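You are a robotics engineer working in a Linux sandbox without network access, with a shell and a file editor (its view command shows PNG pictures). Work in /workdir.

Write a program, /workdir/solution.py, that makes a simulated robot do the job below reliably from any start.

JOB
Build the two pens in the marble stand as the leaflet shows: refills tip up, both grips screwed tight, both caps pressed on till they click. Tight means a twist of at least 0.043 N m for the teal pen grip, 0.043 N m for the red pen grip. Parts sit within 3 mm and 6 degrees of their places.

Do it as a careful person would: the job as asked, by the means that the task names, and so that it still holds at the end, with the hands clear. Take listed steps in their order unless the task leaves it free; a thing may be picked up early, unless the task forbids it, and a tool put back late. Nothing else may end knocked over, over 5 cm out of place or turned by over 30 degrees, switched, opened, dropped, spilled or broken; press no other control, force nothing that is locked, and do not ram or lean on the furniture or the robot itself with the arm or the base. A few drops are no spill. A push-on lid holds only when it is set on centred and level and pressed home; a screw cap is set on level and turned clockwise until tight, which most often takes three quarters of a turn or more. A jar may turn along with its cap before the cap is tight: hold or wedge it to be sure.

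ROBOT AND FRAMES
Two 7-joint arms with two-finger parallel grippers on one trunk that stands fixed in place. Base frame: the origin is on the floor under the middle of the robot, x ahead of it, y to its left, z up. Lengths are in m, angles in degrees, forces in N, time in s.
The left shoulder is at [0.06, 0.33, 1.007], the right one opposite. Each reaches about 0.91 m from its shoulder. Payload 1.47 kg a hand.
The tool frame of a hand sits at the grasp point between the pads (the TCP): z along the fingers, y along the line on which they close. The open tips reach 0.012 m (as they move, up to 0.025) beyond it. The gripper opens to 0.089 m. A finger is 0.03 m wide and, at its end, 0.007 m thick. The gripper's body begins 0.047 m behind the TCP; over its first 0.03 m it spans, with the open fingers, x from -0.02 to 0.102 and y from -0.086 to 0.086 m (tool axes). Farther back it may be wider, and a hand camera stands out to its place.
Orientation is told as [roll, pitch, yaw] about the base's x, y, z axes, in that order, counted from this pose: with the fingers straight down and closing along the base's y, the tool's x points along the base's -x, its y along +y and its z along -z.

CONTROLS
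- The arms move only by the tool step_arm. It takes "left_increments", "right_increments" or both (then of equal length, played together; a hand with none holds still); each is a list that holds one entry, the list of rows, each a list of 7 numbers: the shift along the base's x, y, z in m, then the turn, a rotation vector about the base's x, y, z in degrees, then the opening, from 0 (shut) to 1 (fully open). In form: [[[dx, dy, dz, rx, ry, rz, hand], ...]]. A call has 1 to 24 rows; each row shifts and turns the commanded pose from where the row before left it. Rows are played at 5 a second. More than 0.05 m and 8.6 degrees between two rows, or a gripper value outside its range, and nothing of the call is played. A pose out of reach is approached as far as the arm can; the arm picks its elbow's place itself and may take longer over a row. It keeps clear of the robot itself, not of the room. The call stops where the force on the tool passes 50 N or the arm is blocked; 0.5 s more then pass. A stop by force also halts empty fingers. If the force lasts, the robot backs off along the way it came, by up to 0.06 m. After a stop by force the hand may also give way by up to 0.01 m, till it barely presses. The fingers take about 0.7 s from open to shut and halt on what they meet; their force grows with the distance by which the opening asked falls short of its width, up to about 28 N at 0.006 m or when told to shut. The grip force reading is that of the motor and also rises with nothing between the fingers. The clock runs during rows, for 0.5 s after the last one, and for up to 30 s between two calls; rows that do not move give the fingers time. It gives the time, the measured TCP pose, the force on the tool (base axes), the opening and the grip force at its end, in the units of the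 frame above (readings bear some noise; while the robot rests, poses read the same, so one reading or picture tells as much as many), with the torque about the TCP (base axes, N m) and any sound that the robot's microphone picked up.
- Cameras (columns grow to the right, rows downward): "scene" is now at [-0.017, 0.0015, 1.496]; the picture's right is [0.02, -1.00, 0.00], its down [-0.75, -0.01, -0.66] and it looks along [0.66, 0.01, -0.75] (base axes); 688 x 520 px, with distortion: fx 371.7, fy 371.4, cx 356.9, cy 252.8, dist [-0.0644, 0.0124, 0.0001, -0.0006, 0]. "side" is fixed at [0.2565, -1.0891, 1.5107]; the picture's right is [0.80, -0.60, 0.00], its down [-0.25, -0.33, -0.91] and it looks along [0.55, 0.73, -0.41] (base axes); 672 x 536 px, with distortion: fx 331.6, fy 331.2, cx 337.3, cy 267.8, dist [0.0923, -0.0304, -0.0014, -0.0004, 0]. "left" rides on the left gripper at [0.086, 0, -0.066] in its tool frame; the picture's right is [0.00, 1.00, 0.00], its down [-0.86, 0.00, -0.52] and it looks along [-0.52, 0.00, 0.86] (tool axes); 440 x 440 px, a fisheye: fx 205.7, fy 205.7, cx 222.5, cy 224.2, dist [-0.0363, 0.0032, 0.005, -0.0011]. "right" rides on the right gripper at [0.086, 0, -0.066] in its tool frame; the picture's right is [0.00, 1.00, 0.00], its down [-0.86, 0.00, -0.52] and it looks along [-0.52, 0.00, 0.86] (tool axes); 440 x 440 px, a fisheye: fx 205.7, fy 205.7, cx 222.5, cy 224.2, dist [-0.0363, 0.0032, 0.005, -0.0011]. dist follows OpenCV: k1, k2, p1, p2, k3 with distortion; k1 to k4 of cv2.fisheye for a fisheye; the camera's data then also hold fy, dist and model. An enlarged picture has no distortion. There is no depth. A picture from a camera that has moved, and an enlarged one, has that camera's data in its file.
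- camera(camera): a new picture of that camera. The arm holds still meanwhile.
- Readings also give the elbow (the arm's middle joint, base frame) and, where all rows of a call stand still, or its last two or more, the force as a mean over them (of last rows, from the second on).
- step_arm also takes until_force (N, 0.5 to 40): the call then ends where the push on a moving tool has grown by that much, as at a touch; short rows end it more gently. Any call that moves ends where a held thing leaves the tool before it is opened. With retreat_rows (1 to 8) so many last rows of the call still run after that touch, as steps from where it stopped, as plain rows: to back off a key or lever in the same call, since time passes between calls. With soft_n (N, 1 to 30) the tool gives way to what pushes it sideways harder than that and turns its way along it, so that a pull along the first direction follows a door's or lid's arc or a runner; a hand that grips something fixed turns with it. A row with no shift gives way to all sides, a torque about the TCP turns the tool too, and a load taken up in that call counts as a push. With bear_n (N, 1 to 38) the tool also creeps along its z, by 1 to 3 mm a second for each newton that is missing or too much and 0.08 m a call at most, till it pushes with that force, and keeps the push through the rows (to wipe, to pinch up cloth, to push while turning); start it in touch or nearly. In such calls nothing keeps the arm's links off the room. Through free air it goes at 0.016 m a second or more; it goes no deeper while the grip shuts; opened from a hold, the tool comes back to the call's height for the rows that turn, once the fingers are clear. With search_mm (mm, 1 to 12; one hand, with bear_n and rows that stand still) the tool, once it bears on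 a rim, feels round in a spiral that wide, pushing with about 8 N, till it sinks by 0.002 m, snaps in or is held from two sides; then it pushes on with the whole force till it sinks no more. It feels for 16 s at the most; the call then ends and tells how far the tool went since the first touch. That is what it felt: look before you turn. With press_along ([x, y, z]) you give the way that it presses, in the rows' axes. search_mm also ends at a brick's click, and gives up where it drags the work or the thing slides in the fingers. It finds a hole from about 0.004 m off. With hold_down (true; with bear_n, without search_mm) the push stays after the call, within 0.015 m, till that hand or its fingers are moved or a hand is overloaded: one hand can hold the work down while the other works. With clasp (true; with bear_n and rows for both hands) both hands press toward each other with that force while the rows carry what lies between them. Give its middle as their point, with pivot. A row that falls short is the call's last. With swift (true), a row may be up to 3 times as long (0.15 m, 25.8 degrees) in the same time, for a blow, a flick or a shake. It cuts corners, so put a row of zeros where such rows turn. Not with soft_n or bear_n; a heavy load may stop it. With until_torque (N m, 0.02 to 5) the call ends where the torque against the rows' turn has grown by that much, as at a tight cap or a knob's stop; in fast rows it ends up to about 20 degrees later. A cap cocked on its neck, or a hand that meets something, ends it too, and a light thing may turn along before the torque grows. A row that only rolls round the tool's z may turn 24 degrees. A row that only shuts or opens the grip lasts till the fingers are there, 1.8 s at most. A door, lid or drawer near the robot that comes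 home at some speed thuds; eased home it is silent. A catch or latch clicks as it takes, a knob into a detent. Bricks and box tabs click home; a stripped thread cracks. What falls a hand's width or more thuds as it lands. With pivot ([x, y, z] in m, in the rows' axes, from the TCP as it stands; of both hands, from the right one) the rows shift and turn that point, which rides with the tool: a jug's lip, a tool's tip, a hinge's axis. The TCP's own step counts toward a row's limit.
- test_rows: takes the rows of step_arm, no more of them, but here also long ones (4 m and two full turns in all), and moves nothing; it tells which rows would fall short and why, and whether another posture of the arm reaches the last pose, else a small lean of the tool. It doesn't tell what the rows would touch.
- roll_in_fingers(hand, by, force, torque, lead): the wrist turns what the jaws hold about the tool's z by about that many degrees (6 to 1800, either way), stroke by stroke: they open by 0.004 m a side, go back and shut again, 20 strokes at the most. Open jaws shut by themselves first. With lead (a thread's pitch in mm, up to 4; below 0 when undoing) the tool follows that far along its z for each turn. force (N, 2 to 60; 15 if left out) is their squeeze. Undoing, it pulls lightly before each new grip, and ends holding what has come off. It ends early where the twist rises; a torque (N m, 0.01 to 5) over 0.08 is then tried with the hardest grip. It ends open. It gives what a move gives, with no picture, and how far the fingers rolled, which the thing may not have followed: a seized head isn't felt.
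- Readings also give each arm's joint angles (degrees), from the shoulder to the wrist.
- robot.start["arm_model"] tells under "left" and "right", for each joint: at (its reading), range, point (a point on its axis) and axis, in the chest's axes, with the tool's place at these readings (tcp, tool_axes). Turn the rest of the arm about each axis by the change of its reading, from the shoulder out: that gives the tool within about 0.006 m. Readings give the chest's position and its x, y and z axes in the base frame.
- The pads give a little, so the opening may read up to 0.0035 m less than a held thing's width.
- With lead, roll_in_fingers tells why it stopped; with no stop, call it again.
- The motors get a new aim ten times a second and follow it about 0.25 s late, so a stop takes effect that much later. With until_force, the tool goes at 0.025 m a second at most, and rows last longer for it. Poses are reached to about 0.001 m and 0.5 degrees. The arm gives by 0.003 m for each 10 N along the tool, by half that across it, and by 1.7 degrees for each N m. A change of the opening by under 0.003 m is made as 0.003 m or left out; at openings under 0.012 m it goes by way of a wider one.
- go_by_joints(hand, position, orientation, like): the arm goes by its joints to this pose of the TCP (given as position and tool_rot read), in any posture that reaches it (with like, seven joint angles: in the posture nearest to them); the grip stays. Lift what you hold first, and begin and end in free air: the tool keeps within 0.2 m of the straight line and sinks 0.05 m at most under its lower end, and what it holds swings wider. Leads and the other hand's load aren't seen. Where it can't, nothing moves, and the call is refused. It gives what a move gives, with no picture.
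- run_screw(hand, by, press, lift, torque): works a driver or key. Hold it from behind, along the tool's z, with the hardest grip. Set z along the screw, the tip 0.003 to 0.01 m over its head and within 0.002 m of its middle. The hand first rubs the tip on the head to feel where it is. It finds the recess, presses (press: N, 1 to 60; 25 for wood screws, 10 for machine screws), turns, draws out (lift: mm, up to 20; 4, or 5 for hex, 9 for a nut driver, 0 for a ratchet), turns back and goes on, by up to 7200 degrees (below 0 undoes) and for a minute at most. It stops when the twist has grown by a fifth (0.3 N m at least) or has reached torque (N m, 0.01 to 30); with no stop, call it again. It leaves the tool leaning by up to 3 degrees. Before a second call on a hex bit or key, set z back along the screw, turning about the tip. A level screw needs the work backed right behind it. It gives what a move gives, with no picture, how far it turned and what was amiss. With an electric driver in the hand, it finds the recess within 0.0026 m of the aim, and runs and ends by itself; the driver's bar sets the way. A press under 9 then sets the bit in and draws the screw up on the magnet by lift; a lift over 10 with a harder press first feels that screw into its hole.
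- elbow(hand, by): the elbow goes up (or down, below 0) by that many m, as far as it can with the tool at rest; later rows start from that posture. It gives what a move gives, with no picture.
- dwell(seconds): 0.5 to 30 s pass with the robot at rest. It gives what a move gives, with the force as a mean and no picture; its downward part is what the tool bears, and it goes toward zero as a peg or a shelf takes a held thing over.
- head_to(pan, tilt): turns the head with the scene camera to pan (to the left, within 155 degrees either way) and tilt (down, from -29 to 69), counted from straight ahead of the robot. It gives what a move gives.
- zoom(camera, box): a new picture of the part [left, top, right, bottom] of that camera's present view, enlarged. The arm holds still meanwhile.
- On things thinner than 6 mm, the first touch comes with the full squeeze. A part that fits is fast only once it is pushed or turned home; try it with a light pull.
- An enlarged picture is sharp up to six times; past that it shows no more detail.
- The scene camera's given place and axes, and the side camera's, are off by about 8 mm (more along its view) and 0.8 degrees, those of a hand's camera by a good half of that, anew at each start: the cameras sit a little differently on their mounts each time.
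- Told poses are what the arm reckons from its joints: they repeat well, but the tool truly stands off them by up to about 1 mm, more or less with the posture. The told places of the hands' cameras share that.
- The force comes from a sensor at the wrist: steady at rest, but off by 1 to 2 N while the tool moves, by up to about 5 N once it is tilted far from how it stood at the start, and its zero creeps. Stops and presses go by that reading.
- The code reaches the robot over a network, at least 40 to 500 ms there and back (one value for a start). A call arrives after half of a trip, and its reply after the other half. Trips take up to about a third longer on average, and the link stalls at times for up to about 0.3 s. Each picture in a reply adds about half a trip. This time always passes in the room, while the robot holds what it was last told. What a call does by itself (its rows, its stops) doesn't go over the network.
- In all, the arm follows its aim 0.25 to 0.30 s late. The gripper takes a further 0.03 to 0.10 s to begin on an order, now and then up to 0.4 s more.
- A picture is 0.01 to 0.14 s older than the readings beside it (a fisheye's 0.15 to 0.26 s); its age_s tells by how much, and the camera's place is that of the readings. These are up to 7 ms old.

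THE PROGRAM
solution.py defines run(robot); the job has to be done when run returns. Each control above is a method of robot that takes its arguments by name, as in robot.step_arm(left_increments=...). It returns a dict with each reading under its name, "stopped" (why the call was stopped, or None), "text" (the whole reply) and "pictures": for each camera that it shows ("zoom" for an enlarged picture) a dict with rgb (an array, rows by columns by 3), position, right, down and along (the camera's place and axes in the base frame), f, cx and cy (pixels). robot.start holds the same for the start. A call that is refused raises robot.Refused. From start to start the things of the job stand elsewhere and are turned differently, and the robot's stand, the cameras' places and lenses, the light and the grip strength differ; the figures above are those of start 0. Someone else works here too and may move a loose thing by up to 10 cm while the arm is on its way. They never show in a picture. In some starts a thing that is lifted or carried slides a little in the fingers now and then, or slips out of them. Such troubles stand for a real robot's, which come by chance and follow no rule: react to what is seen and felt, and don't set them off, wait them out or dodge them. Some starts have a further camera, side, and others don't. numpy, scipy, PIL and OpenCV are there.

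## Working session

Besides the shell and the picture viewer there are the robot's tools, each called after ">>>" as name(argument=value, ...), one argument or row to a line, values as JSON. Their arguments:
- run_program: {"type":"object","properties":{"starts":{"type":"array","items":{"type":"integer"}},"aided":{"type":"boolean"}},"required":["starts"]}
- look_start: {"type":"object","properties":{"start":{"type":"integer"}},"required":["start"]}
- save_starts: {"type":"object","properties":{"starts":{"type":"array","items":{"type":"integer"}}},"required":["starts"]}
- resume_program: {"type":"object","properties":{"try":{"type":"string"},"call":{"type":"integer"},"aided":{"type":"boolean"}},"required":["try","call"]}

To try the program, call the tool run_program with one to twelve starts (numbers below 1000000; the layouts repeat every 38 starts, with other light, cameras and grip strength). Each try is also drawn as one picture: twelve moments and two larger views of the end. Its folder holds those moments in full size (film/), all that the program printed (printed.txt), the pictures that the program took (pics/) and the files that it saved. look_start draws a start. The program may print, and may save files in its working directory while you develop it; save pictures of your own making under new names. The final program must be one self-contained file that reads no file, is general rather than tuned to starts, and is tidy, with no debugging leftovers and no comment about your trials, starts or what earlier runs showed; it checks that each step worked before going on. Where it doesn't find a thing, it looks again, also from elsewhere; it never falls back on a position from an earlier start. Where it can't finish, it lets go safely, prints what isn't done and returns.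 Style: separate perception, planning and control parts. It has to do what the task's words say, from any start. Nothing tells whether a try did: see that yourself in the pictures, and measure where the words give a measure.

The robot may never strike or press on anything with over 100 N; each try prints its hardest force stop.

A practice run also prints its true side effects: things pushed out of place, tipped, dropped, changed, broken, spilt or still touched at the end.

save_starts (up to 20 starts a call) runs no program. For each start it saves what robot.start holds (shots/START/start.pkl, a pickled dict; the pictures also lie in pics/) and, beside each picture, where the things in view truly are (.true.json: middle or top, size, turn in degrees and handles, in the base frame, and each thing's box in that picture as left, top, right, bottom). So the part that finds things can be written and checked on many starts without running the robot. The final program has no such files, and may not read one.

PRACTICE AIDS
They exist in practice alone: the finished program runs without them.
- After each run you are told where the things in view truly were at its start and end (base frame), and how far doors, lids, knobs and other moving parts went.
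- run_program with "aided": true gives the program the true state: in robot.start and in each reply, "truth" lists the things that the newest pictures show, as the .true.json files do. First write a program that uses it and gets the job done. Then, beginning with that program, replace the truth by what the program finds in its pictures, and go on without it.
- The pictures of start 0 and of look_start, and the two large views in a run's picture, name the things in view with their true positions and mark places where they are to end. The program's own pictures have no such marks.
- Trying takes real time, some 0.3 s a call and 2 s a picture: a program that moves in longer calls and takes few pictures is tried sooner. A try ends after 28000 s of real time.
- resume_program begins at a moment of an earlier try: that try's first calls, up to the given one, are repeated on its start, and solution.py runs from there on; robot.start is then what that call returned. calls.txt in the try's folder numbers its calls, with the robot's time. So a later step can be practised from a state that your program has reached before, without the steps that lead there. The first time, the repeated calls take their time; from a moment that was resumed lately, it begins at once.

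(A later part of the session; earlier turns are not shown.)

```bash
cd /workdir && cat src/50_kin* src/60_planning*
```

```text
# ======================================================================================
# Planning: the arms' reach and postures
# ======================================================================================

@dataclass
class Posture:
    """How an arm stands for a tool pose when its elbow is up."""
    elbow: np.ndarray
    wrist: np.ndarray
    stretch: float          # from the shoulder to the wrist
    bend: float             # of the wrist, downward
    twist: float            # of the forearm
    roll: float             # of the tool


class ArmModel:
    """The geometry of one arm, from the model that the robot tells."""

    def __init__(self, start, side):
        model = start['arm_model'][side]
        chest = Pose(np.array(start['chest position'], float), np.array(start['chest axes'], float).T)
        points = chest(model['point'])
        self.side = side
        self.shoulder, elbow, wrist = points[1], points[3], points[5]
        self.upper, self.fore = np.linalg.norm(elbow - self.shoulder), np.linalg.norm(wrist - elbow)
        self.crook = 90 - abs(angle_between(chest.R @ model['axis'][4], wrist - elbow) - 90)
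        wrist = (chest @ Pose(np.array(model['tcp']), np.array(model['tool_axes']).T)).inverse(wrist)
        self.wrist_back, self.wrist_offset = -wrist[2], np.hypot(*wrist[:2])

    def spare_reach(self, tool):
        """By how much the arm is short of full stretch at a tool pose."""
        shoulder = tool.inverse(self.shoulder)
        return self.upper + self.fore - np.hypot(shoulder[2] + self.wrist_back, np.hypot(*shoulder[:2]) - self.wrist_offset)

    def bearing(self, point):
        return heading(point - self.shoulder)

    def within_reach(self, tool, spare=0.012):
        """The pose, drawn in toward the shoulder as far as needed."""
        for _ in range(4):
            tool = tool.shifted(min(self.spare_reach(tool) - spare, 0) * level(self.bearing(tool.p)))
        return tool

    def posture(self, tool):
        back = tool.at(-self.wrist_back)
        outward = level(self.bearing(tool.p))
        for _ in range(4):
            wrist = back - self.wrist_offset * outward
            stretch = np.linalg.norm(wrist - self.shoulder)
            along, across = (wrist - self.shoulder) / stretch, level(self.bearing(wrist) + 90)
            out = min((self.upper ** 2 - self.fore ** 2 + stretch ** 2) / (2 * stretch), self.upper)
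            elbow = self.shoulder + out * along + np.sqrt(self.upper ** 2 - out ** 2) * np.cross(along, across)
            forearm = turn(across * self.crook) @ unit(wrist - elbow)
            hinge = unit(np.cross(forearm, tool.axis) + 1e-6 * across)
            sign = np.sign(hinge @ across)
            outward = sign * np.cross(tool.axis, hinge)
        return Posture(elbow, wrist, stretch, sign * angle_between(forearm, tool.axis),
                       angle_between(sign * hinge, across), angle_between(outward, tool.R[:, 0]))

    def strain(self, tool):
        """How awkward a tool pose is for the arm: near 0 when easy, infinite when ruled out."""
        spare = self.spare_reach(tool)
        if spare < 0.006:
            return np.inf
        posture = self.posture(tool)
        if posture.stretch < 0.22 or posture.roll > 160 or posture.twist > 75:
            return np.inf
        return float(3 * ramp(-spare, -0.035, 0) ** 2 + 3 * ramp(-posture.stretch, -0.33, -0.22) ** 2
                     + 2 * ramp(-abs(posture.bend), -22, 0) + (posture.twist / 50) ** 2 + (posture.roll / 150) ** 2)


# ======================================================================================
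# Planning: routes through the air
# ======================================================================================

def attitude(arm, tool):
    """A tool's lean across and along the arm's plane, and its roll from that plane."""
    axes = turn(-UP * arm.bearing(tool.p)) @ tool.R
    lean = swing(-UP, axes[:, 2])
    return np.r_[turn_vector(lean)[:2], heading((lean.T @ axes)[:, 0])]


def with_attitude(arm, point, angles):
    return Pose(np.array(point, float), turn(UP * arm.bearing(point)) @ turn([*angles[:2], 0]) @ tool_axes(angles[2], 0))


def in_plane(arm, point, tilt, roll=0.0):
    """A tool pose that leans straight away from the shoulder."""
    return with_attitude(arm, point, (0, -tilt, roll))


def traverse(arm, start, goal):
    """Poses from one to another that keep the tool's roll in range, and that straighten the
    wrist only with the tool in the arm's plane, where that doesn't wind the forearm up."""
    def stations(tool):
        angles = attitude(arm, tool)
        detour = [angles * [0, 1, 0], np.array([0, -20, 0])] if arm.posture(tool).bend < 12 else []
        return [np.r_[tool.p, a] for a in [angles] + detour]

    poses, way = [start], stations(start) + stations(goal)[::-1]
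    for a, b in zip(way[:-1], way[1:]):
        count = int(max(np.linalg.norm((b - a)[:3]) / 0.035, np.linalg.norm((b - a)[3:]) / 7)) + 1
        poses += [with_attitude(arm, s[:3], s[3:]) for s in np.linspace(a, b, count + 1)[1:]]
    return poses


def aloft(scene, arm, tool, opening, load=()):
    """The pose, moved as needed to be above all things, off the leaflet and within reach."""
    boxes = gripper_boxes(opening)
    lowest = tool(np.vstack([box_corners(boxes), *load]))[:, 2].min()
    tool = arm.within_reach(tool.shifted(UP * max(scene.ceiling() + 0.022 - lowest, 0)))
    while box_distances(tool.inverse(scene.leaflet_sheet()), boxes).min() < 0.02:
        tool = tool.shifted(-0.008 * EX)
    return tool


def climb(arm, low, high):
    """Poses from a low one to one above it, which go straight up as long as the reach allows."""
    spare = min(arm.spare_reach(low), 0.012)
    heights = np.linspace(0, high.p[2] - low.p[2], 2 + int((high.p[2] - low.p[2]) / 0.03))[1:]
    bend = [np.r_[(high.p - low.p)[:2], 0] * ramp(h, 0.6 * heights[-1], heights[-1] + 1e-6) for h in heights]
    return [low] + [arm.within_reach(low.shifted(h * UP + b), spare) for h, b in zip(heights, bend)] + [high]


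def route(scene, arm, start, goal, opening, load=()):
    """The legs of a way up, across and down; load holds points of a held part in the tool frame."""
    height = max(aloft(scene, arm, tool, opening, load).p[2] for tool in (start, goal))
    ends = [tool.shifted(UP * (height - tool.p[2])) for tool in (start, goal)]
    across = [aloft(scene, arm, tool, opening, load) for tool in traverse(arm, *ends)]
    return [climb(arm, start, across[0]), across, climb(arm, goal, across[-1])[::-1]]


def viewpoints(scene, arm, target, opening):
    """Tool poses aloft from which the camera sees a point at a slant, the best first."""
    options = []
    for side in (0, -30, 30, -60, 60):
        eye, tools = target - 0.14 * level(side), []
        for tilt in (30, 20):
            tool = in_plane(arm, eye, tilt)
            tool = aloft(scene, arm, tool.shifted(-(tool.R @ CAMERA_MOUNT.p) * [1, 1, 0]), opening)
            camera = tool @ CAMERA_MOUNT
            off_axis = angle_between(camera.axis, target - camera.p)
            tools.append((min(arm.strain(tool), 20) + abs(side) / 30 + max(off_axis - 45, 0) / 5, tool))
        options.append(cheapest(tools))
    return [tool for _, tool in sorted(options, key=lambda option: option[0])]


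# ======================================================================================
# Planning: grasps, placings and sweeps
# ======================================================================================

MARGINS = np.array([0.001, 0.002, 0.003, 0.003, 0.004, 0.004, 0.004, 0.005, 0.005, 0.005, 0.005, 0.008])
WRIST_ROOM = 0.075
HOVER = 0.014               # of a part's foot over the pen, while the two are lined up
TIP_HEIGHT = 0.0013         # of the finger tips over what a low part lies on
STANDING_TILTS = {30: 0.0, 22: 0.1, 14: 0.3, 37: 0.4, 45: 1.0, 5: 1.0}      # each with its drawback
LYING_TILTS = {78: 0.0, 70: 0.2, 84: 0.3, 62: 0.6, 54: 1.3, 90: 0.6}
FINGER_GAPS = {0.007: 0.0, 0.0045: 0.5, 0.0027: 1.5}


class Surroundings:
    """What the hand has to keep clear of at one place."""

    def __init__(self, scene, place, floor, without):
        points = scene.obstacles(without)
        near = np.linalg.norm((points - place)[:, :2], axis=1) < 0.36
        self.points = points[near & (points[:, 2] > floor + 0.001)]
        self.floor, self.failed_grasps = floor, scene.failed_grasps

    def crowding(self, arm, tool, opening):
        """Near 0 where the hand and wrist have room, infinite where they would touch something."""
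        wrist = arm.posture(tool).wrist
        if min(np.linalg.norm(self.points - wrist, axis=1).min(), wrist[2] - self.floor) < WRIST_ROOM:
            return np.inf
        boxes = gripper_boxes(opening)
        local = tool.inverse(self.points)
        local = local[(abs(local[:, 1]) < 0.11) & (abs(local[:, 0] - 0.03) < 0.11) & (local[:, 2] < 0.05)]
        heights = tool(box_corners(boxes[1:]))[:, 2].reshape(len(boxes) - 1, -1).min(axis=1) - self.floor
        slack = (np.minimum(box_distances(local, boxes).min(axis=0, initial=1), np.r_[1, heights]) - MARGINS).min()
        return np.inf if slack < 0 else 2.5 * float(ramp(-slack, -0.007, 0)) ** 2


def low_corner(kind):
    """The corner of the pads, in the tool frame, that is lowest when they hold a part upright."""
    return np.array([-PAD_HALF_WIDTH, 0, tip_reach(kind.widths[0])])


def standing_grasp(kind, azimuth, tilt, hold):
    """The tool's pose in the frame of an upright part; the pads' contact begins just above hold."""
    axes = tool_axes(azimuth, tilt)
    behind = min(PAD_HALF_WIDTH, 0.002 / np.tan(np.radians(max(tilt, 1))))
    return Pose(hold * UP - behind * level(azimuth) - axes @ low_corner(kind), axes)


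def lying_grasp(kind, tilt, hold, depth):
    """The tool's pose in the frame of a lying part, whose x points down, for a tool that has
    this tilt once the part is upright. None if the pads would hardly reach the part."""
    axes, slope = tool_axes(0, tilt), np.tan(np.radians(abs(90 - tilt)))
    along_tip, along_side = min(depth / max(slope, 1e-6), 2 * PAD_HALF_WIDTH), depth * slope
    reach = (along_tip + along_side) / 2
    if min(hold + reach, kind.shape.length - 0.002) - max(hold - reach, 0) < 0.005:
        return None
    sign = 1 if tilt <= 90 else -1
    corner = np.array([depth, 0, hold + sign * (along_tip - along_side) / 2])
    return Pose(corner - axes @ (low_corner(kind) * [-sign, 1, 1]), axes)


def grasp_families(part, lying_holds):
    """Yields (drawback, tool poses); the poses of a family hold the part in the same way."""
    kind = part.kind
    if part.stands:
        frame = upright(part.middle - UP * kind.shape.length / 2, part.pose.yaw)
        azimuths = range(0, 360, 60 if kind is BARRELS else 12)
        for (rank, hold), (tilt, drawback) in itertools.product(enumerate(kind.standing_holds), STANDING_TILTS.items()):
            yield drawback + 0.5 * rank, [frame @ standing_grasp(kind, a, tilt, hold) for a in azimuths]
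    else:
        depths = {0.0035: 0.7, kind.radius - TIP_HEIGHT: 0.0} if kind.radius > 0.008 else {kind.radius - TIP_HEIGHT: 0.0}
        for (rank, hold), tilt, depth in itertools.product(enumerate(lying_holds), LYING_TILTS, depths):
            grasp = lying_grasp(kind, tilt, hold, depth)
            if grasp:
                yield LYING_TILTS[tilt] + depths[depth] + 0.2 * rank, [lying(part.pose.p, part.pose.axis) @ grasp]


def release_height(kind, held):
    """How far down in the pen the hand can bring a part that it holds like this."""
    return max(kind.seat + kind.travel, kind.pad_limit - held.inverse(low_corner(kind))[2])


def lifting_strain(arm, tool, lift):
    """The strain at a pose from which the tool also has to go straight up."""
    return arm.strain(tool) if arm.spare_reach(tool.shifted(lift * UP)) > 0.004 else np.inf


def plan_placing(scene, arm, part, held, colour):
    """(cost, yaw) for the best turn in which an arm can bring a held part into a pen, or None."""
    kind, low = part.kind, release_height(part.kind, held)
    if low > kind.engaged - 0.001:
        return None
    seat = scene.in_pen(colour, low)
    around = Surroundings(scene, seat.p, scene.table, [part, *scene.pens[colour]])
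    options = []
    for yaw in range(0, 360, 60 if kind is BARRELS else 10):
        tool = seat @ upright(np.zeros(3), yaw) @ held.inverse
        cost = lifting_strain(arm, tool, kind.entry + HOVER + 0.002 - low)
        if np.isfinite(cost):
            options.append((cost + around.crowding(arm, tool, kind.widths[1] + 0.012), yaw))
    return cheapest(options)


@dataclass
class Pick:
    side: str
    part: Part
    held: Pose              # the part's pose in the tool frame
    width: float            # the most that it measures between the pads
    gap: float              # left on either side of it as the fingers come down

    @property
    def opening(self):
        return self.width + 2 * self.gap

    @property
    def tool(self):
        return self.part.pose @ self.held.inverse


def pick_options(arm, part, tools, width, around):
    """Yields (cost, Pick) for those of the tool poses at which the arm can take the part."""
    for tool in tools:
        strain = lifting_strain(arm, tool, 0.07 if part.kind.slot else 0.03)
        strain += sum(2 for failed in around.failed_grasps if tool.near(failed, 0.012, 15))
        for gap, drawback in FINGER_GAPS.items() if np.isfinite(strain) else ():
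            crowding = around.crowding(arm, tool, width + 2 * gap)
            yield strain + drawback + crowding, Pick(arm.side, part, tool.inverse @ part.pose, width, gap)
            if crowding < 0.5:
                break


def surroundings_of(scene, part):
    return Surroundings(scene, part.middle, min(scene.support(part.middle), part.middle[2] - 0.002), [part])


def still_possible(scene, arm, pick):
    """Whether a pick has room and is in reach now that its part has been seen better."""
    return np.isfinite(arm.strain(pick.tool) + surroundings_of(scene, pick.part).crowding(arm, pick.tool, pick.opening))


def plan_pick(scene, arms, parts, colour):
    """The best way to take one of the parts so that the same hand can bring it into a pen."""
    best = (np.inf, None)
    for part in parts:
        around = surroundings_of(scene, part)
        families = sorted(grasp_families(part, part.kind.lying_holds), key=lambda family: family[0])
        for (drawback, tools), arm in itertools.product(families, arms):
            picking = drawback < best[0] and cheapest(pick_options(arm, part, tools, part.kind.widths[1], around))
            if picking and drawback + picking[0] < best[0]:
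                placing = plan_placing(scene, arm, part, picking[1].held, colour)
                if placing and drawback + picking[0] + placing[0] < best[0]:
                    best = (drawback + picking[0] + placing[0], picking[1])
    return best[1]


def carrying_grasps(part):
    """Yields (drawback, tool pose, width) of all grasps that will do for shifting a part."""
    kind, half_turn = part.kind, Pose(np.zeros(3), turn(UP * 180))
    holds = kind.shape.length * (0.5 + np.array([0, 1, -1, 2, -2, 3, -3, 4, -4, 5, -5]) / 10)
    for drawback, tools in grasp_families(part, holds):
        for tool in tools + ([] if part.stands else [tools[0] @ half_turn]):
            yield drawback, tool, kind.widths[1]
    if not part.stands and 0.02 < kind.shape.length < 0.06:
        for side, tilt, offset in itertools.product((90, -90), (0, 20, -20), (0, 0.006, -0.006, 0.011, -0.011)):
            axes = tool_axes(heading(part.pose.axis) + side, tilt)
            tip = part.middle + offset * level(heading(axes[:, 0])) + (0.002 + PAD_HALF_WIDTH * abs(axes[2, 0]) - kind.radius) * UP
            yield 1 + abs(tilt) / 20 + 80 * abs(offset), Pose(tip - tip_reach(kind.shape.length) * axes[:, 2], axes), kind.shape.length


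def free_places(scene, part):
    """Places on the table before the stand that have room round them, the roomiest first."""
    obstacles = scene.obstacles([part])
    places = [scene.stand([x, y, 0]) for x in np.arange(-0.18, -0.09, 0.02) for y in np.arange(-0.2, 0.13, 0.02)]
    rooms = [min(np.linalg.norm((obstacles - place)[:, :2], axis=1).min(), 0.075)
             - 0.05 * apart(place, scene.stand([-0.14, 0, 0])) for place in places]
    return [places[k] for k in np.argsort(rooms)[::-1][:40:3]]


def plan_putting(scene, arms, side, part, held, colour):
    """A pose on the table where a hand can put a part down; given a pen's colour, one from which
    it can be taken on to that pen."""
    arm = next(arm for arm in arms if arm.side == side)
    for place, yaw in itertools.product(free_places(scene, part), (0, 45, -45, 90, -90, 135, -135, 180)):
        if part.stands:
            rest = upright(place, part.pose.yaw + yaw)
        else:
            rest = lying(place + part.kind.radius * UP - level(yaw) * part.kind.shape.length / 2, level(yaw))
            rest = Pose(rest.p, rest.R @ lying(rest.p, part.pose.axis).R.T @ part.pose.R)
        tool, moved = rest @ held.inverse, replace(part, pose=rest)
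        if (arm.strain(tool) < 4 and Surroundings(scene, place, scene.table, [part]).crowding(arm, tool, 0.06) < 1
                and (not colour or plan_pick(scene.with_part(part, moved), arms, [moved], colour))):
            return rest
    return None


def plan_shift(scene, arms, parts, colour):
    """(Pick, resting pose) to shift a part that no hand can take straight into a pen; Nones if there is no way."""
    for part, arm in itertools.product(parts, arms):
        around = surroundings_of(scene, part)
        best = cheapest((drawback + cost, pick) for drawback, tool, width in carrying_grasps(part)
                        for cost, pick in pick_options(arm, part, [tool], width, around))
        rest = best and plan_putting(scene, arms, arm.side, part, best[1].held, colour)
        if rest:
            return best[1], rest
    return None, None


@dataclass
class Sweep:
    """A range of azimuths over which a hand can swing round a pen while it holds its top part."""
    side: str
    kind: Kind
    tilt: float
    low: float
    high: float

    @property
    def opening(self):
        return self.kind.widths[1] + 0.012

    def tool(self, foot, azimuth):
        return upright(foot) @ standing_grasp(self.kind, azimuth, self.tilt, self.kind.standing_holds[0])

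    def arc(self, tool, foot, azimuth, step):
        """Poses that swing a tool round the pen to an azimuth."""
        middle = (self.low + self.high) / 2
        by = azimuth - middle - wrap(heading(np.cross(UP, tool.R[:, 1])) - middle)
        return [tool.turned(turn(UP * angle), foot) for angle in np.linspace(0, by, 2 + int(abs(by) / (step + 0.01)))[1:]]

    def stroke_for(self, clip, by):
        """The azimuths at which to grip a cap and to let it go, best with the pads off its clip."""
        options = []
        for azimuth in np.arange(self.low, self.high + 1, 2.0):
            end = np.clip(azimuth + by, self.low, self.high)
            off_centre = abs(azimuth + end - self.low - self.high) / 2
            options.append((abs(azimuth + by - end) / 25 + ramp(abs(wrap(azimuth - clip, 180)), 20, 40) + off_centre / 300,
                            azimuth, end))
        return cheapest(options)[1:]


def plan_sweep(scene, arms, part, colour):
    """The widest sweep round a pen, with the tool as upright as the reach allows."""
    around = Surroundings(scene, part.pose.p, scene.table, scene.pens[colour])
    options = []
    for arm, tilt in itertools.product(arms, (0, 8, 15, 22, 30, 37)):
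        sweep = Sweep(arm.side, part.kind, tilt, 0, 0)
        azimuths = arm.bearing(part.pose.p) + np.arange(-120, 121, 10)
        tools = [sweep.tool(part.pose.p, azimuth) for azimuth in azimuths]
        free = [arm.spare_reach(tool) > 0.014 and arm.strain(tool) < 3.5
                and around.crowding(arm, tool, sweep.opening) < 1 for tool in tools]
        for is_free, group in itertools.groupby(zip(free, azimuths), key=lambda pair: pair[0]):
            span = [azimuth for _, azimuth in group]
            if is_free and len(span) > 4:
                options.append((span[0] - span[-1] + 2 * tilt, replace(sweep, low=span[0], high=span[-1])))
    best = cheapest(options)
    if not best:
        raise Trouble(f'no hand can swing round the {colour} pen')
    return best[1]


def plan_touch(arms, point):
    """(side, tool pose) to set the shut finger tips on a point: flat, or else with their lower edge."""
    options = []
    for arm, tilt in itertools.product(arms, (0, 8, 15, 22, 30, 37, 45)):
        axes = tool_axes(arm.bearing(point), tilt)
        tool = Pose(point - axes @ [0.001 - PAD_HALF_WIDTH if tilt else 0, 0, tip_reach(0)], axes)
        options.append((lifting_strain(arm, tool, 0.03) + tilt / 10, arm.side, tool))
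    best = cheapest(options)
    if not best:
        raise Trouble('the place is out of reach')
    return best[1:]
```

```bash
cd /workdir && cat src/70_control* src/75_workshop*
```

```text
# ======================================================================================
# Control: one hand with its camera
# ======================================================================================

class Link:
    """The robot and its latest readings."""

    def __init__(self, robot):
        self.robot = robot
        self.readings = robot.start

    def call(self, control, **arguments):
        try:
            reply = getattr(self.robot, control)(**arguments)
        except self.robot.Refused as refusal:
            raise Trouble(f'{control} was refused: {refusal}') from refusal
        if 'left_position' in reply:
            self.readings = reply
        return reply


class Hand:
    """Moves one arm and takes pictures with its camera. `aim` mirrors the commanded pose."""

    def __init__(self, link, side):
        self.link, self.side = link, side
        self.arm = ArmModel(link.readings, side)
        self.lens = link.readings['pictures'][side]
        self.correction = Pose(np.zeros(3))     # of the camera's place on its mount
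        self.offset = np.zeros(3)               # makes its readings agree with the other hand's
        self.aim = self.pose
        self.asked = self.opening

    def reading(self, name):
        return np.array(self.link.readings[f'{self.side}_{name}'], float)

    @property
    def pose(self):
        return Pose(self.reading('position') + self.offset, axes_from_told(self.reading('tool_rot')))

    @property
    def opening(self):
        return float(self.reading('opening'))

    @property
    def force(self):
        return self.reading('contact_force')

    def play(self, poses, **options):
        """Plays poses as rows, with the opening last asked for, and gives the last reply."""
        for first in range(0, len(poses), 24):
            line = [self.aim, *poses[first:first + 24]]
            rows = [[*map(float, b.p - a.p), *map(float, turn_vector(b.R @ a.R.T)), min(self.asked / FULL_OPENING, 1.0)]
                    for a, b in zip(line[:-1], line[1:])]
            reply = self.link.call('step_arm', **{f'{self.side}_increments': [rows]}, **options)
            self.aim = self.pose if 'bear_n' in options else self.nearest_on(line) if reply['stopped'] else line[-1]
            if reply['stopped']:
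                break
        return reply

    def nearest_on(self, line):
        """The pose along a line of poses that lies nearest to the tool."""
        poses = [a.toward(b, share) for a, b in zip(line[:-1], line[1:]) for share in np.linspace(0, 1, 11)]
        return min(poses, key=lambda pose: np.hypot(*(np.array(pose.gap(self.pose)) * [1, 0.001])))

    def cut(self, poses, pace, spin=8.0):
        """Straight stretches through poses, cut into steps of at most a pace and a spin."""
        steps, last = [], self.aim
        for pose in poses:
            distance, angle = last.gap(pose)
            count = int(np.ceil(max(distance / pace, angle / spin, 1e-6)))
            steps += [last.toward(pose, (k + 1) / count) for k in range(count)]
            last = pose
        return steps

    def move(self, *poses, pace=0.025):
        """Moves through free air."""
        reply = self.play(self.cut(poses + poses[-1:], pace))
        if not reply['stopped'] and not self.pose.near(poses[-1], 0.0015, 0.7):
            self.aim = self.pose
            reply = self.play(self.cut(poses[-1:] * 2, pace))
        if reply['stopped'] or not self.pose.near(poses[-1], 0.005, 2.5):
            self.aim = self.pose
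            raise Trouble(f"the {self.side} hand did not arrive: {reply['stopped'] or 'it fell short'}")

    def follow(self, legs):
        """Moves along the legs of a route, and pauses at its corners so as not to cut them."""
        poses = []
        for leg in legs:
            if not leg[0].near(leg[-1], 0.0005, 0.2):
                poses += leg[1:] + leg[-1:]
        if poses:
            self.move(*poses[:-1], pace=0.04)

    def settle(self, goal, tolerance=0.0005):
        """Nudges the tool toward a goal while it reads more than a level tolerance off."""
        for _ in range(2):
            miss = goal.p - self.pose.p
            if np.hypot(*miss[:2]) > tolerance or abs(miss[2]) > 0.001:
                self.play([self.aim.shifted(0.7 * miss)] * 2)

    def feel_down(self, depth, force, pace=0.002):
        """Goes down by a depth unless it meets a force first; tells whether it met one."""
        return bool(self.play(self.cut([self.aim.shifted(-depth * UP)], pace), until_force=force)['stopped'])

    def search_down(self, width):
        """Feels round in a spiral for the hole that the held part has just missed."""
        self.play([self.aim] * 3, bear_n=8, search_mm=1000 * width, press_along=[0, 0, -1])

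    def push(self, limit):
        """Pushes straight down, harder and harder up to a force, until a click is heard; tells whether it was."""
        start, zero, clicked = self.pose, self.force[2], False
        for _ in range(20):
            drift = (self.pose.p - start.p) * [1, 1, 0]
            reply = self.play(self.cut([self.aim.shifted(-0.0025 * UP - drift)] * 2, 0.001))
            clicked = bool(reply.get('heard'))
            if clicked or reply['stopped'] or self.force[2] - zero > limit or self.pose.p[2] < start.p[2] - 0.012:
                break
        self.play(self.cut([start], 0.005))
        return clicked

    def grip(self, opening):
        self.asked = opening
        self.play([self.aim] * 2)

    def raise_elbow(self):
        """Brings the elbow back up, as it wanders with the moves; not while a roll holds it aside."""
        posture, elbow = self.arm.posture(self.pose), self.reading('elbow')
        if posture.roll < 45 and np.linalg.norm(posture.elbow - elbow) > 0.07:
            with contextlib.suppress(Trouble):
                self.link.call('elbow', hand=self.side, by=float(posture.elbow[2] - elbow[2] + 0.01))

    def swing_to(self, pose, joints):
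        """Goes to a pose by the joints, to take up a new posture."""
        self.link.call('go_by_joints', hand=self.side, position=(pose.p - self.offset).tolist(),
                       orientation=told_from_axes(pose.R), like=[float(q) for q in joints])
        self.aim = self.pose

    def fisheye_pixels(self, points):
        local = (self.pose @ CAMERA_MOUNT @ self.correction).inverse(points)
        off_axis = np.hypot(local[:, 0], local[:, 1]) + 1e-9
        angle = np.arctan2(off_axis, local[:, 2])
        bent = angle * (1 + sum(k * angle ** (2 * n + 2) for n, k in enumerate(self.lens['dist'])))
        return np.array([self.lens['cx'], self.lens['cy']]) + local[:, :2] * (self.lens['f'] * bent / off_axis)[:, None]

    def look(self, points, margin=0.012):
        """An enlarged picture that shows these points with a margin round them."""
        points = np.atleast_2d(points)
        pixels = self.fisheye_pixels(np.vstack([points + margin * d for d in np.vstack([np.eye(3), -np.eye(3)])]))
        size = np.array(self.lens['rgb'].shape[1::-1])
        half = float(np.clip(np.ptp(pixels, axis=0).max() / 2, 34, 130))
        middle = np.clip((pixels.min(axis=0) + pixels.max(axis=0)) / 2, half, size - half)
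        box = [int(round(v)) for v in (*(middle - half), *(middle + half))]
        picture = self.link.call('zoom', camera=self.side, box=box)['pictures']['zoom']
        axes = Rotation.from_matrix(np.array([picture['right'], picture['down'], picture['along']]).T).as_matrix()
        camera = Pose(picture['position'] + self.offset, axes).toward(self.pose @ CAMERA_MOUNT, 0.5)
        return View(picture['rgb'], picture['f'], (picture['cx'], picture['cy']), camera @ self.correction,
                    camera @ CAMERA_MOUNT.inverse, self.opening)


# ======================================================================================
# Control: both hands at the table
# ======================================================================================

TABLE_GUESS = 0.74          # only starts the search; the height is measured on the stand
LOOKOUTS = ((-0.15, 0.16, 0.32), (-0.07, 0.22, 0.30), (-0.24, 0.13, 0.28))      # from the stand, to either side
HIGH = 1.12                 # at this height the hands clear everything on the tables


@dataclass
class Load:
    """A part in a hand."""
    hand: Hand
    part: Part
    held: Pose              # its pose in the tool frame
    width: float            # the opening read when it was gripped


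class Workshop:
    """Moves the hands about the table, looks at it, and takes things up and puts them down."""

    def __init__(self, robot):
        link = Link(robot)
        self.hands = {side: Hand(link, side) for side in SIDES}
        self.arms = [hand.arm for hand in self.hands.values()]
        self.scene = Scene()
        self.load = None
        self.lookouts = itertools.cycle(LOOKOUTS)

    def outline(self, hand):
        """Points of what a hand holds, in its tool frame."""
        return [self.load.held(self.load.part.kind.shape.skin)] if self.load and self.load.hand is hand else []

    def travel(self, hand, goal, opening=None):
        """Goes over the things to a pose; the fingers take a new opening on the way, once aloft."""
        opening = hand.asked if opening is None else opening
        up, across, down = route(self.scene, hand.arm, hand.aim, goal, max(hand.asked, opening), self.outline(hand))
        if abs(opening - hand.asked) < 0.001:
            hand.follow([up, across])
        else:
            hand.follow([up])
            hand.asked = opening
            hand.follow([across])
            if abs(hand.opening - opening) > 0.002:
                hand.grip(opening)
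        hand.raise_elbow()
        hand.follow([down])

    def parking(self, hand):
        return in_plane(hand.arm, [0.36, 0.46 * np.sign(hand.arm.shoulder[1]), HIGH], 12)

    def take_over(self, side):
        """Gets the other hand out of the way and gives this one."""
        other = self.hands[SIDES[side == 'left']]
        if other.pose.gap(self.parking(other))[0] > 0.02:
            self.travel(other, self.parking(other))
        return self.hands[side]

    def get_ready(self):
        """Raises both hands and brings the arms into a posture with the elbows up."""
        for hand in self.hands.values():
            hand.move(hand.arm.within_reach(hand.aim.shifted(UP * (HIGH + 0.01 - hand.aim.p[2]))), pace=0.04)
        waiting = sorted(self.hands.values(), key=lambda hand: abs(hand.pose.p[1]))
        for (x, y), hand in itertools.product(((0.45, 0.30), (0.48, 0.22), (0.42, 0.40)), list(waiting)):
            pose = in_plane(hand.arm, [x, y * np.sign(hand.arm.shoulder[1]), HIGH + 0.01], 15)
            if hand in waiting:
                with contextlib.suppress(Trouble):
                    hand.swing_to(pose, [hand.arm.bearing(pose.p), -20, 0, 115, 0, 70, 0])
                    waiting.remove(hand)
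        for hand in waiting:
            hand.move(*traverse(hand.arm, hand.aim, self.parking(hand))[1:], pace=0.04)

    def overhead(self, hand, low, high, table):
        """An overhead view of a stretch of the table, from where the hand is."""
        ys = np.linspace(low[1], high[1], 1 + round((high[1] - low[1]) / 0.3))
        tiles = [hand.look([(x, y, table) for x in (low[0], high[0]) for y in pair], 0.008) for pair in zip(ys[:-1], ys[1:])]
        return overhead_view(tiles, low, high, table)

    def find_stand(self):
        """Looks for the stand with either hand, from several places."""
        for (x, y), hand in itertools.product(((0.50, 0.17), (0.58, 0.25), (0.42, 0.14)), self.hands.values()):
            pose = hand.arm.within_reach(in_plane(hand.arm, [x, y * np.sign(hand.arm.shoulder[1]), HIGH], 15))
            hand.move(*traverse(hand.arm, hand.aim, pose)[1:], pace=0.04)
            self.scene.stand = find_stand([self.overhead(hand, (0.45, -0.33), (0.95, 0.33), TABLE_GUESS)], TABLE_GUESS)
            if self.scene.stand:
                return
        raise Trouble('the stand was not found')

    def feel_height(self, hand, point):
        """The height at which the shut finger tips meet a surface near a point; None if they don't."""
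        tool = plan_touch([hand.arm], point)[1]
        hand.move(tool.shifted(0.006 * UP))
        hand.settle(tool.shifted(0.006 * UP))
        return point[2] + hand.pose.p[2] - tool.p[2] if hand.feel_down(0.012, 2, pace=0.001) else None

    def feel_stand(self, hand, middle):
        """The height of the stand's top, felt in front of its middle."""
        point = middle - 0.02 * self.scene.stand.R[:, 0]
        above = plan_touch([hand.arm], point)[1].shifted(0.02 * UP)
        self.travel(hand, above, 0.0)
        height = self.feel_height(hand, point)
        self.travel(hand, aloft(self.scene, hand.arm, above, FULL_OPENING), FULL_OPENING)
        if not height:
            raise Trouble(f'the {hand.side} hand did not feel the stand')
        return height

    def calibrate(self, hand):
        """Finds how a hand's camera sits on its mount; gives the stand's pose as that hand sees it."""
        scene, fits = self.scene, ([], [])
        hand.correction = Pose(np.zeros(3))
        top = scene.stand.at(STAND_TOP)
        for tilt, roll, back in ((30, 0, 0.02), (18, 55, 0.02), (8, 0, 0.06), (18, -55, 0.02), (45, 0, 0.02)):
            pose = in_plane(hand.arm, top - back * level(hand.arm.bearing(top)), tilt, roll)
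            self.travel(hand, aloft(scene, hand.arm, pose, FULL_OPENING))
            view = hand.look([scene.stand(place + STAND_TOP * UP) for place in SOCKET_PLACES.values()], 0.035)
            for found, fit in zip(fits, find_sockets(view, scene.stand)):
                found += [fit] if fit.quality > 0.7 else []
        if min(map(len, fits)) < 3:
            raise Trouble(f'the {hand.side} camera did not see the sockets')
        middle = np.mean(calibrate_camera(fits)[1], axis=0)
        correction, (teal, red), scatter = calibrate_camera(fits, self.feel_stand(hand, middle))
        if scatter > 4 or abs(apart(teal, red) - apart(*SOCKET_PLACES.values())) > 0.002:
            raise Trouble(f'the views of the {hand.side} camera do not agree')
        hand.correction = correction
        return upright((teal + red) / 2 - STAND_TOP * UP, heading(teal - red) - 90)

    def calibrate_both(self):
        """Calibrates both cameras, and makes both hands agree on the stand's place."""
        seen = {}
        for side in SIDES:
            self.scene.stand = seen[side] = self.calibrate(self.take_over(side))
        if seen['left'].gap(seen['right'])[0] > 0.005:
            raise Trouble("the hands do not agree on the stand's place")
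        self.scene.stand = seen['left'].toward(seen['right'], 0.5)
        for side, hand in self.hands.items():
            hand.offset = self.scene.stand.p - seen[side].p
            hand.aim = hand.aim.shifted(hand.offset)

    def close_up(self, place, reach):
        hands = sorted(self.hands.values(), key=lambda hand: apart(hand.pose.p, place))
        return [hand.look(place, reach) for hand in hands]

    def survey(self):
        """Looks over the whole table with both hands; from other places while parts are missing."""
        scene = self.scene
        for x, y, height in itertools.islice(self.lookouts, len(LOOKOUTS)):
            for hand in sorted(self.hands.values(), key=lambda hand: abs(hand.pose.p[1])):
                point = scene.stand([x, y * np.sign(hand.arm.shoulder[1]), height])
                point[1] = np.sign(hand.arm.shoulder[1]) * max(np.sign(hand.arm.shoulder[1]) * point[1], 0.08)
                self.travel(hand, aloft(scene, hand.arm, in_plane(hand.arm, point, 18), hand.asked, self.outline(hand)))
            low, high = scene.stand.p[:2] + (-0.26, -0.31), scene.stand.p[:2] + (0.17, 0.36)
            views = [self.overhead(hand, low, high, scene.table) for hand in self.hands.values()]
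            scene.in_hand = [self.load.part] if self.load else []
            survey(scene, views, self.close_up)
            if all(scene.missing(kind) <= 0 for kind in KINDS):
                return

    def refind(self, hand, part, span):
        pose = refind(hand.look(part.skin, span + 0.006), self.scene, part, span)
        if not pose:
            raise Trouble(f'the {part.kind.name} is not where it was')
        part.pose = pose

    def hover(self, hand, tool, part, opening):
        """The pose above a grasp at which the finger tips clear the part."""
        tips = tool(box_corners(gripper_boxes(opening)[:1]))[:, 2].min()
        return hand.arm.within_reach(tool.shifted(UP * (part.skin[:, 2].max() + 0.012 - tips)), 0.004)

    def approach(self, pick):
        """Looks at a part from above and from close by; tells whether the pick still holds good."""
        hand, part = self.take_over(pick.side), pick.part
        self.travel(hand, aloft(self.scene, hand.arm, pick.tool, pick.opening), pick.opening)
        self.refind(hand, part, 0.008)
        hand.follow([climb(hand.arm, self.hover(hand, pick.tool, part, pick.opening), hand.aim)[::-1]])
        self.refind(hand, part, 0.003)
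        return still_possible(self.scene, hand.arm, pick)

    def take(self, pick):
        """Grips the part that the hand has approached, and lifts it a little."""
        hand, part = self.hands[pick.side], pick.part
        self.scene.failed_grasps.append(pick.tool)
        self.lower_fingers(hand, pick)
        tool = hand.pose
        hand.grip(0)
        if not part.kind.widths[0] - 0.004 < hand.opening < pick.width + 0.002:
            hand.grip(pick.opening)
            raise Trouble(f'the fingers did not close on the {part.kind.name}')
        held = tool.inverse @ part.pose
        self.load = Load(hand, part, held.shifted(-EY * held.at(part.kind.shape.length / 2)[1]), hand.opening)
        self.scene.loose.remove(part)
        self.scene.failed_grasps.pop()
        hand.move(hand.aim.shifted(0.025 * UP), pace=0.005)
        self.check_load()

    def lower_fingers(self, hand, pick):
        """Brings the open fingers down round a part; round a low one until they touch what it lies on."""
        tool = pick.tool
        above = self.hover(hand, tool, pick.part, pick.opening)
        hand.move(above)
        tips = tool(box_corners(gripper_boxes(pick.opening)[:1]))[:, 2].min()
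        touching = tips - self.scene.support(pick.part.middle) < 0.0025
        met = hand.feel_down(above.p[2] - tool.p[2] - 0.004, 3, pace=0.004)
        if not met:
            hand.settle(tool.shifted(0.004 * UP))
            met = hand.feel_down(0.008 if touching else 0.004, 3, pace=0.001)
        if met:
            hand.move(hand.aim.shifted(TIP_HEIGHT * UP))
        if hand.pose.p[2] > tool.p[2] + 0.0025:
            raise Trouble(f'the fingers met something beside the {pick.part.kind.name}')

    def check_load(self):
        if self.load.hand.opening < self.load.width - 0.0035:
            name, self.load = self.load.part.kind.name, None
            raise Trouble(f'the {name} slipped out of the fingers')

    def let_go(self, opening):
        """Opens the fingers and gives the part that they held."""
        load, self.load = self.load, None
        load.part.pose = load.hand.pose @ load.held
        load.hand.grip(opening)
        return load.part

    def put_down(self, rest):
        """Sets the load down on the table in a pose."""
        load = self.load
        self.travel(load.hand, (rest @ load.held.inverse).shifted(0.03 * UP))
        self.check_load()
        load.hand.feel_down(0.045, 3, pace=0.004)
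        self.let_go(load.width + 0.016).pose = rest
        self.scene.loose.append(load.part)

    def inspect(self, hand, colour, low, high):
        """Yields slanting views of a stretch of a pen, each from another side."""
        ends = [self.scene.in_pen(colour, height).p for height in (low, high)]
        for tool in viewpoints(self.scene, hand.arm, np.mean(ends, axis=0), hand.asked)[:3]:
            self.travel(hand, tool)
            yield hand.look(ends, 0.02)
```

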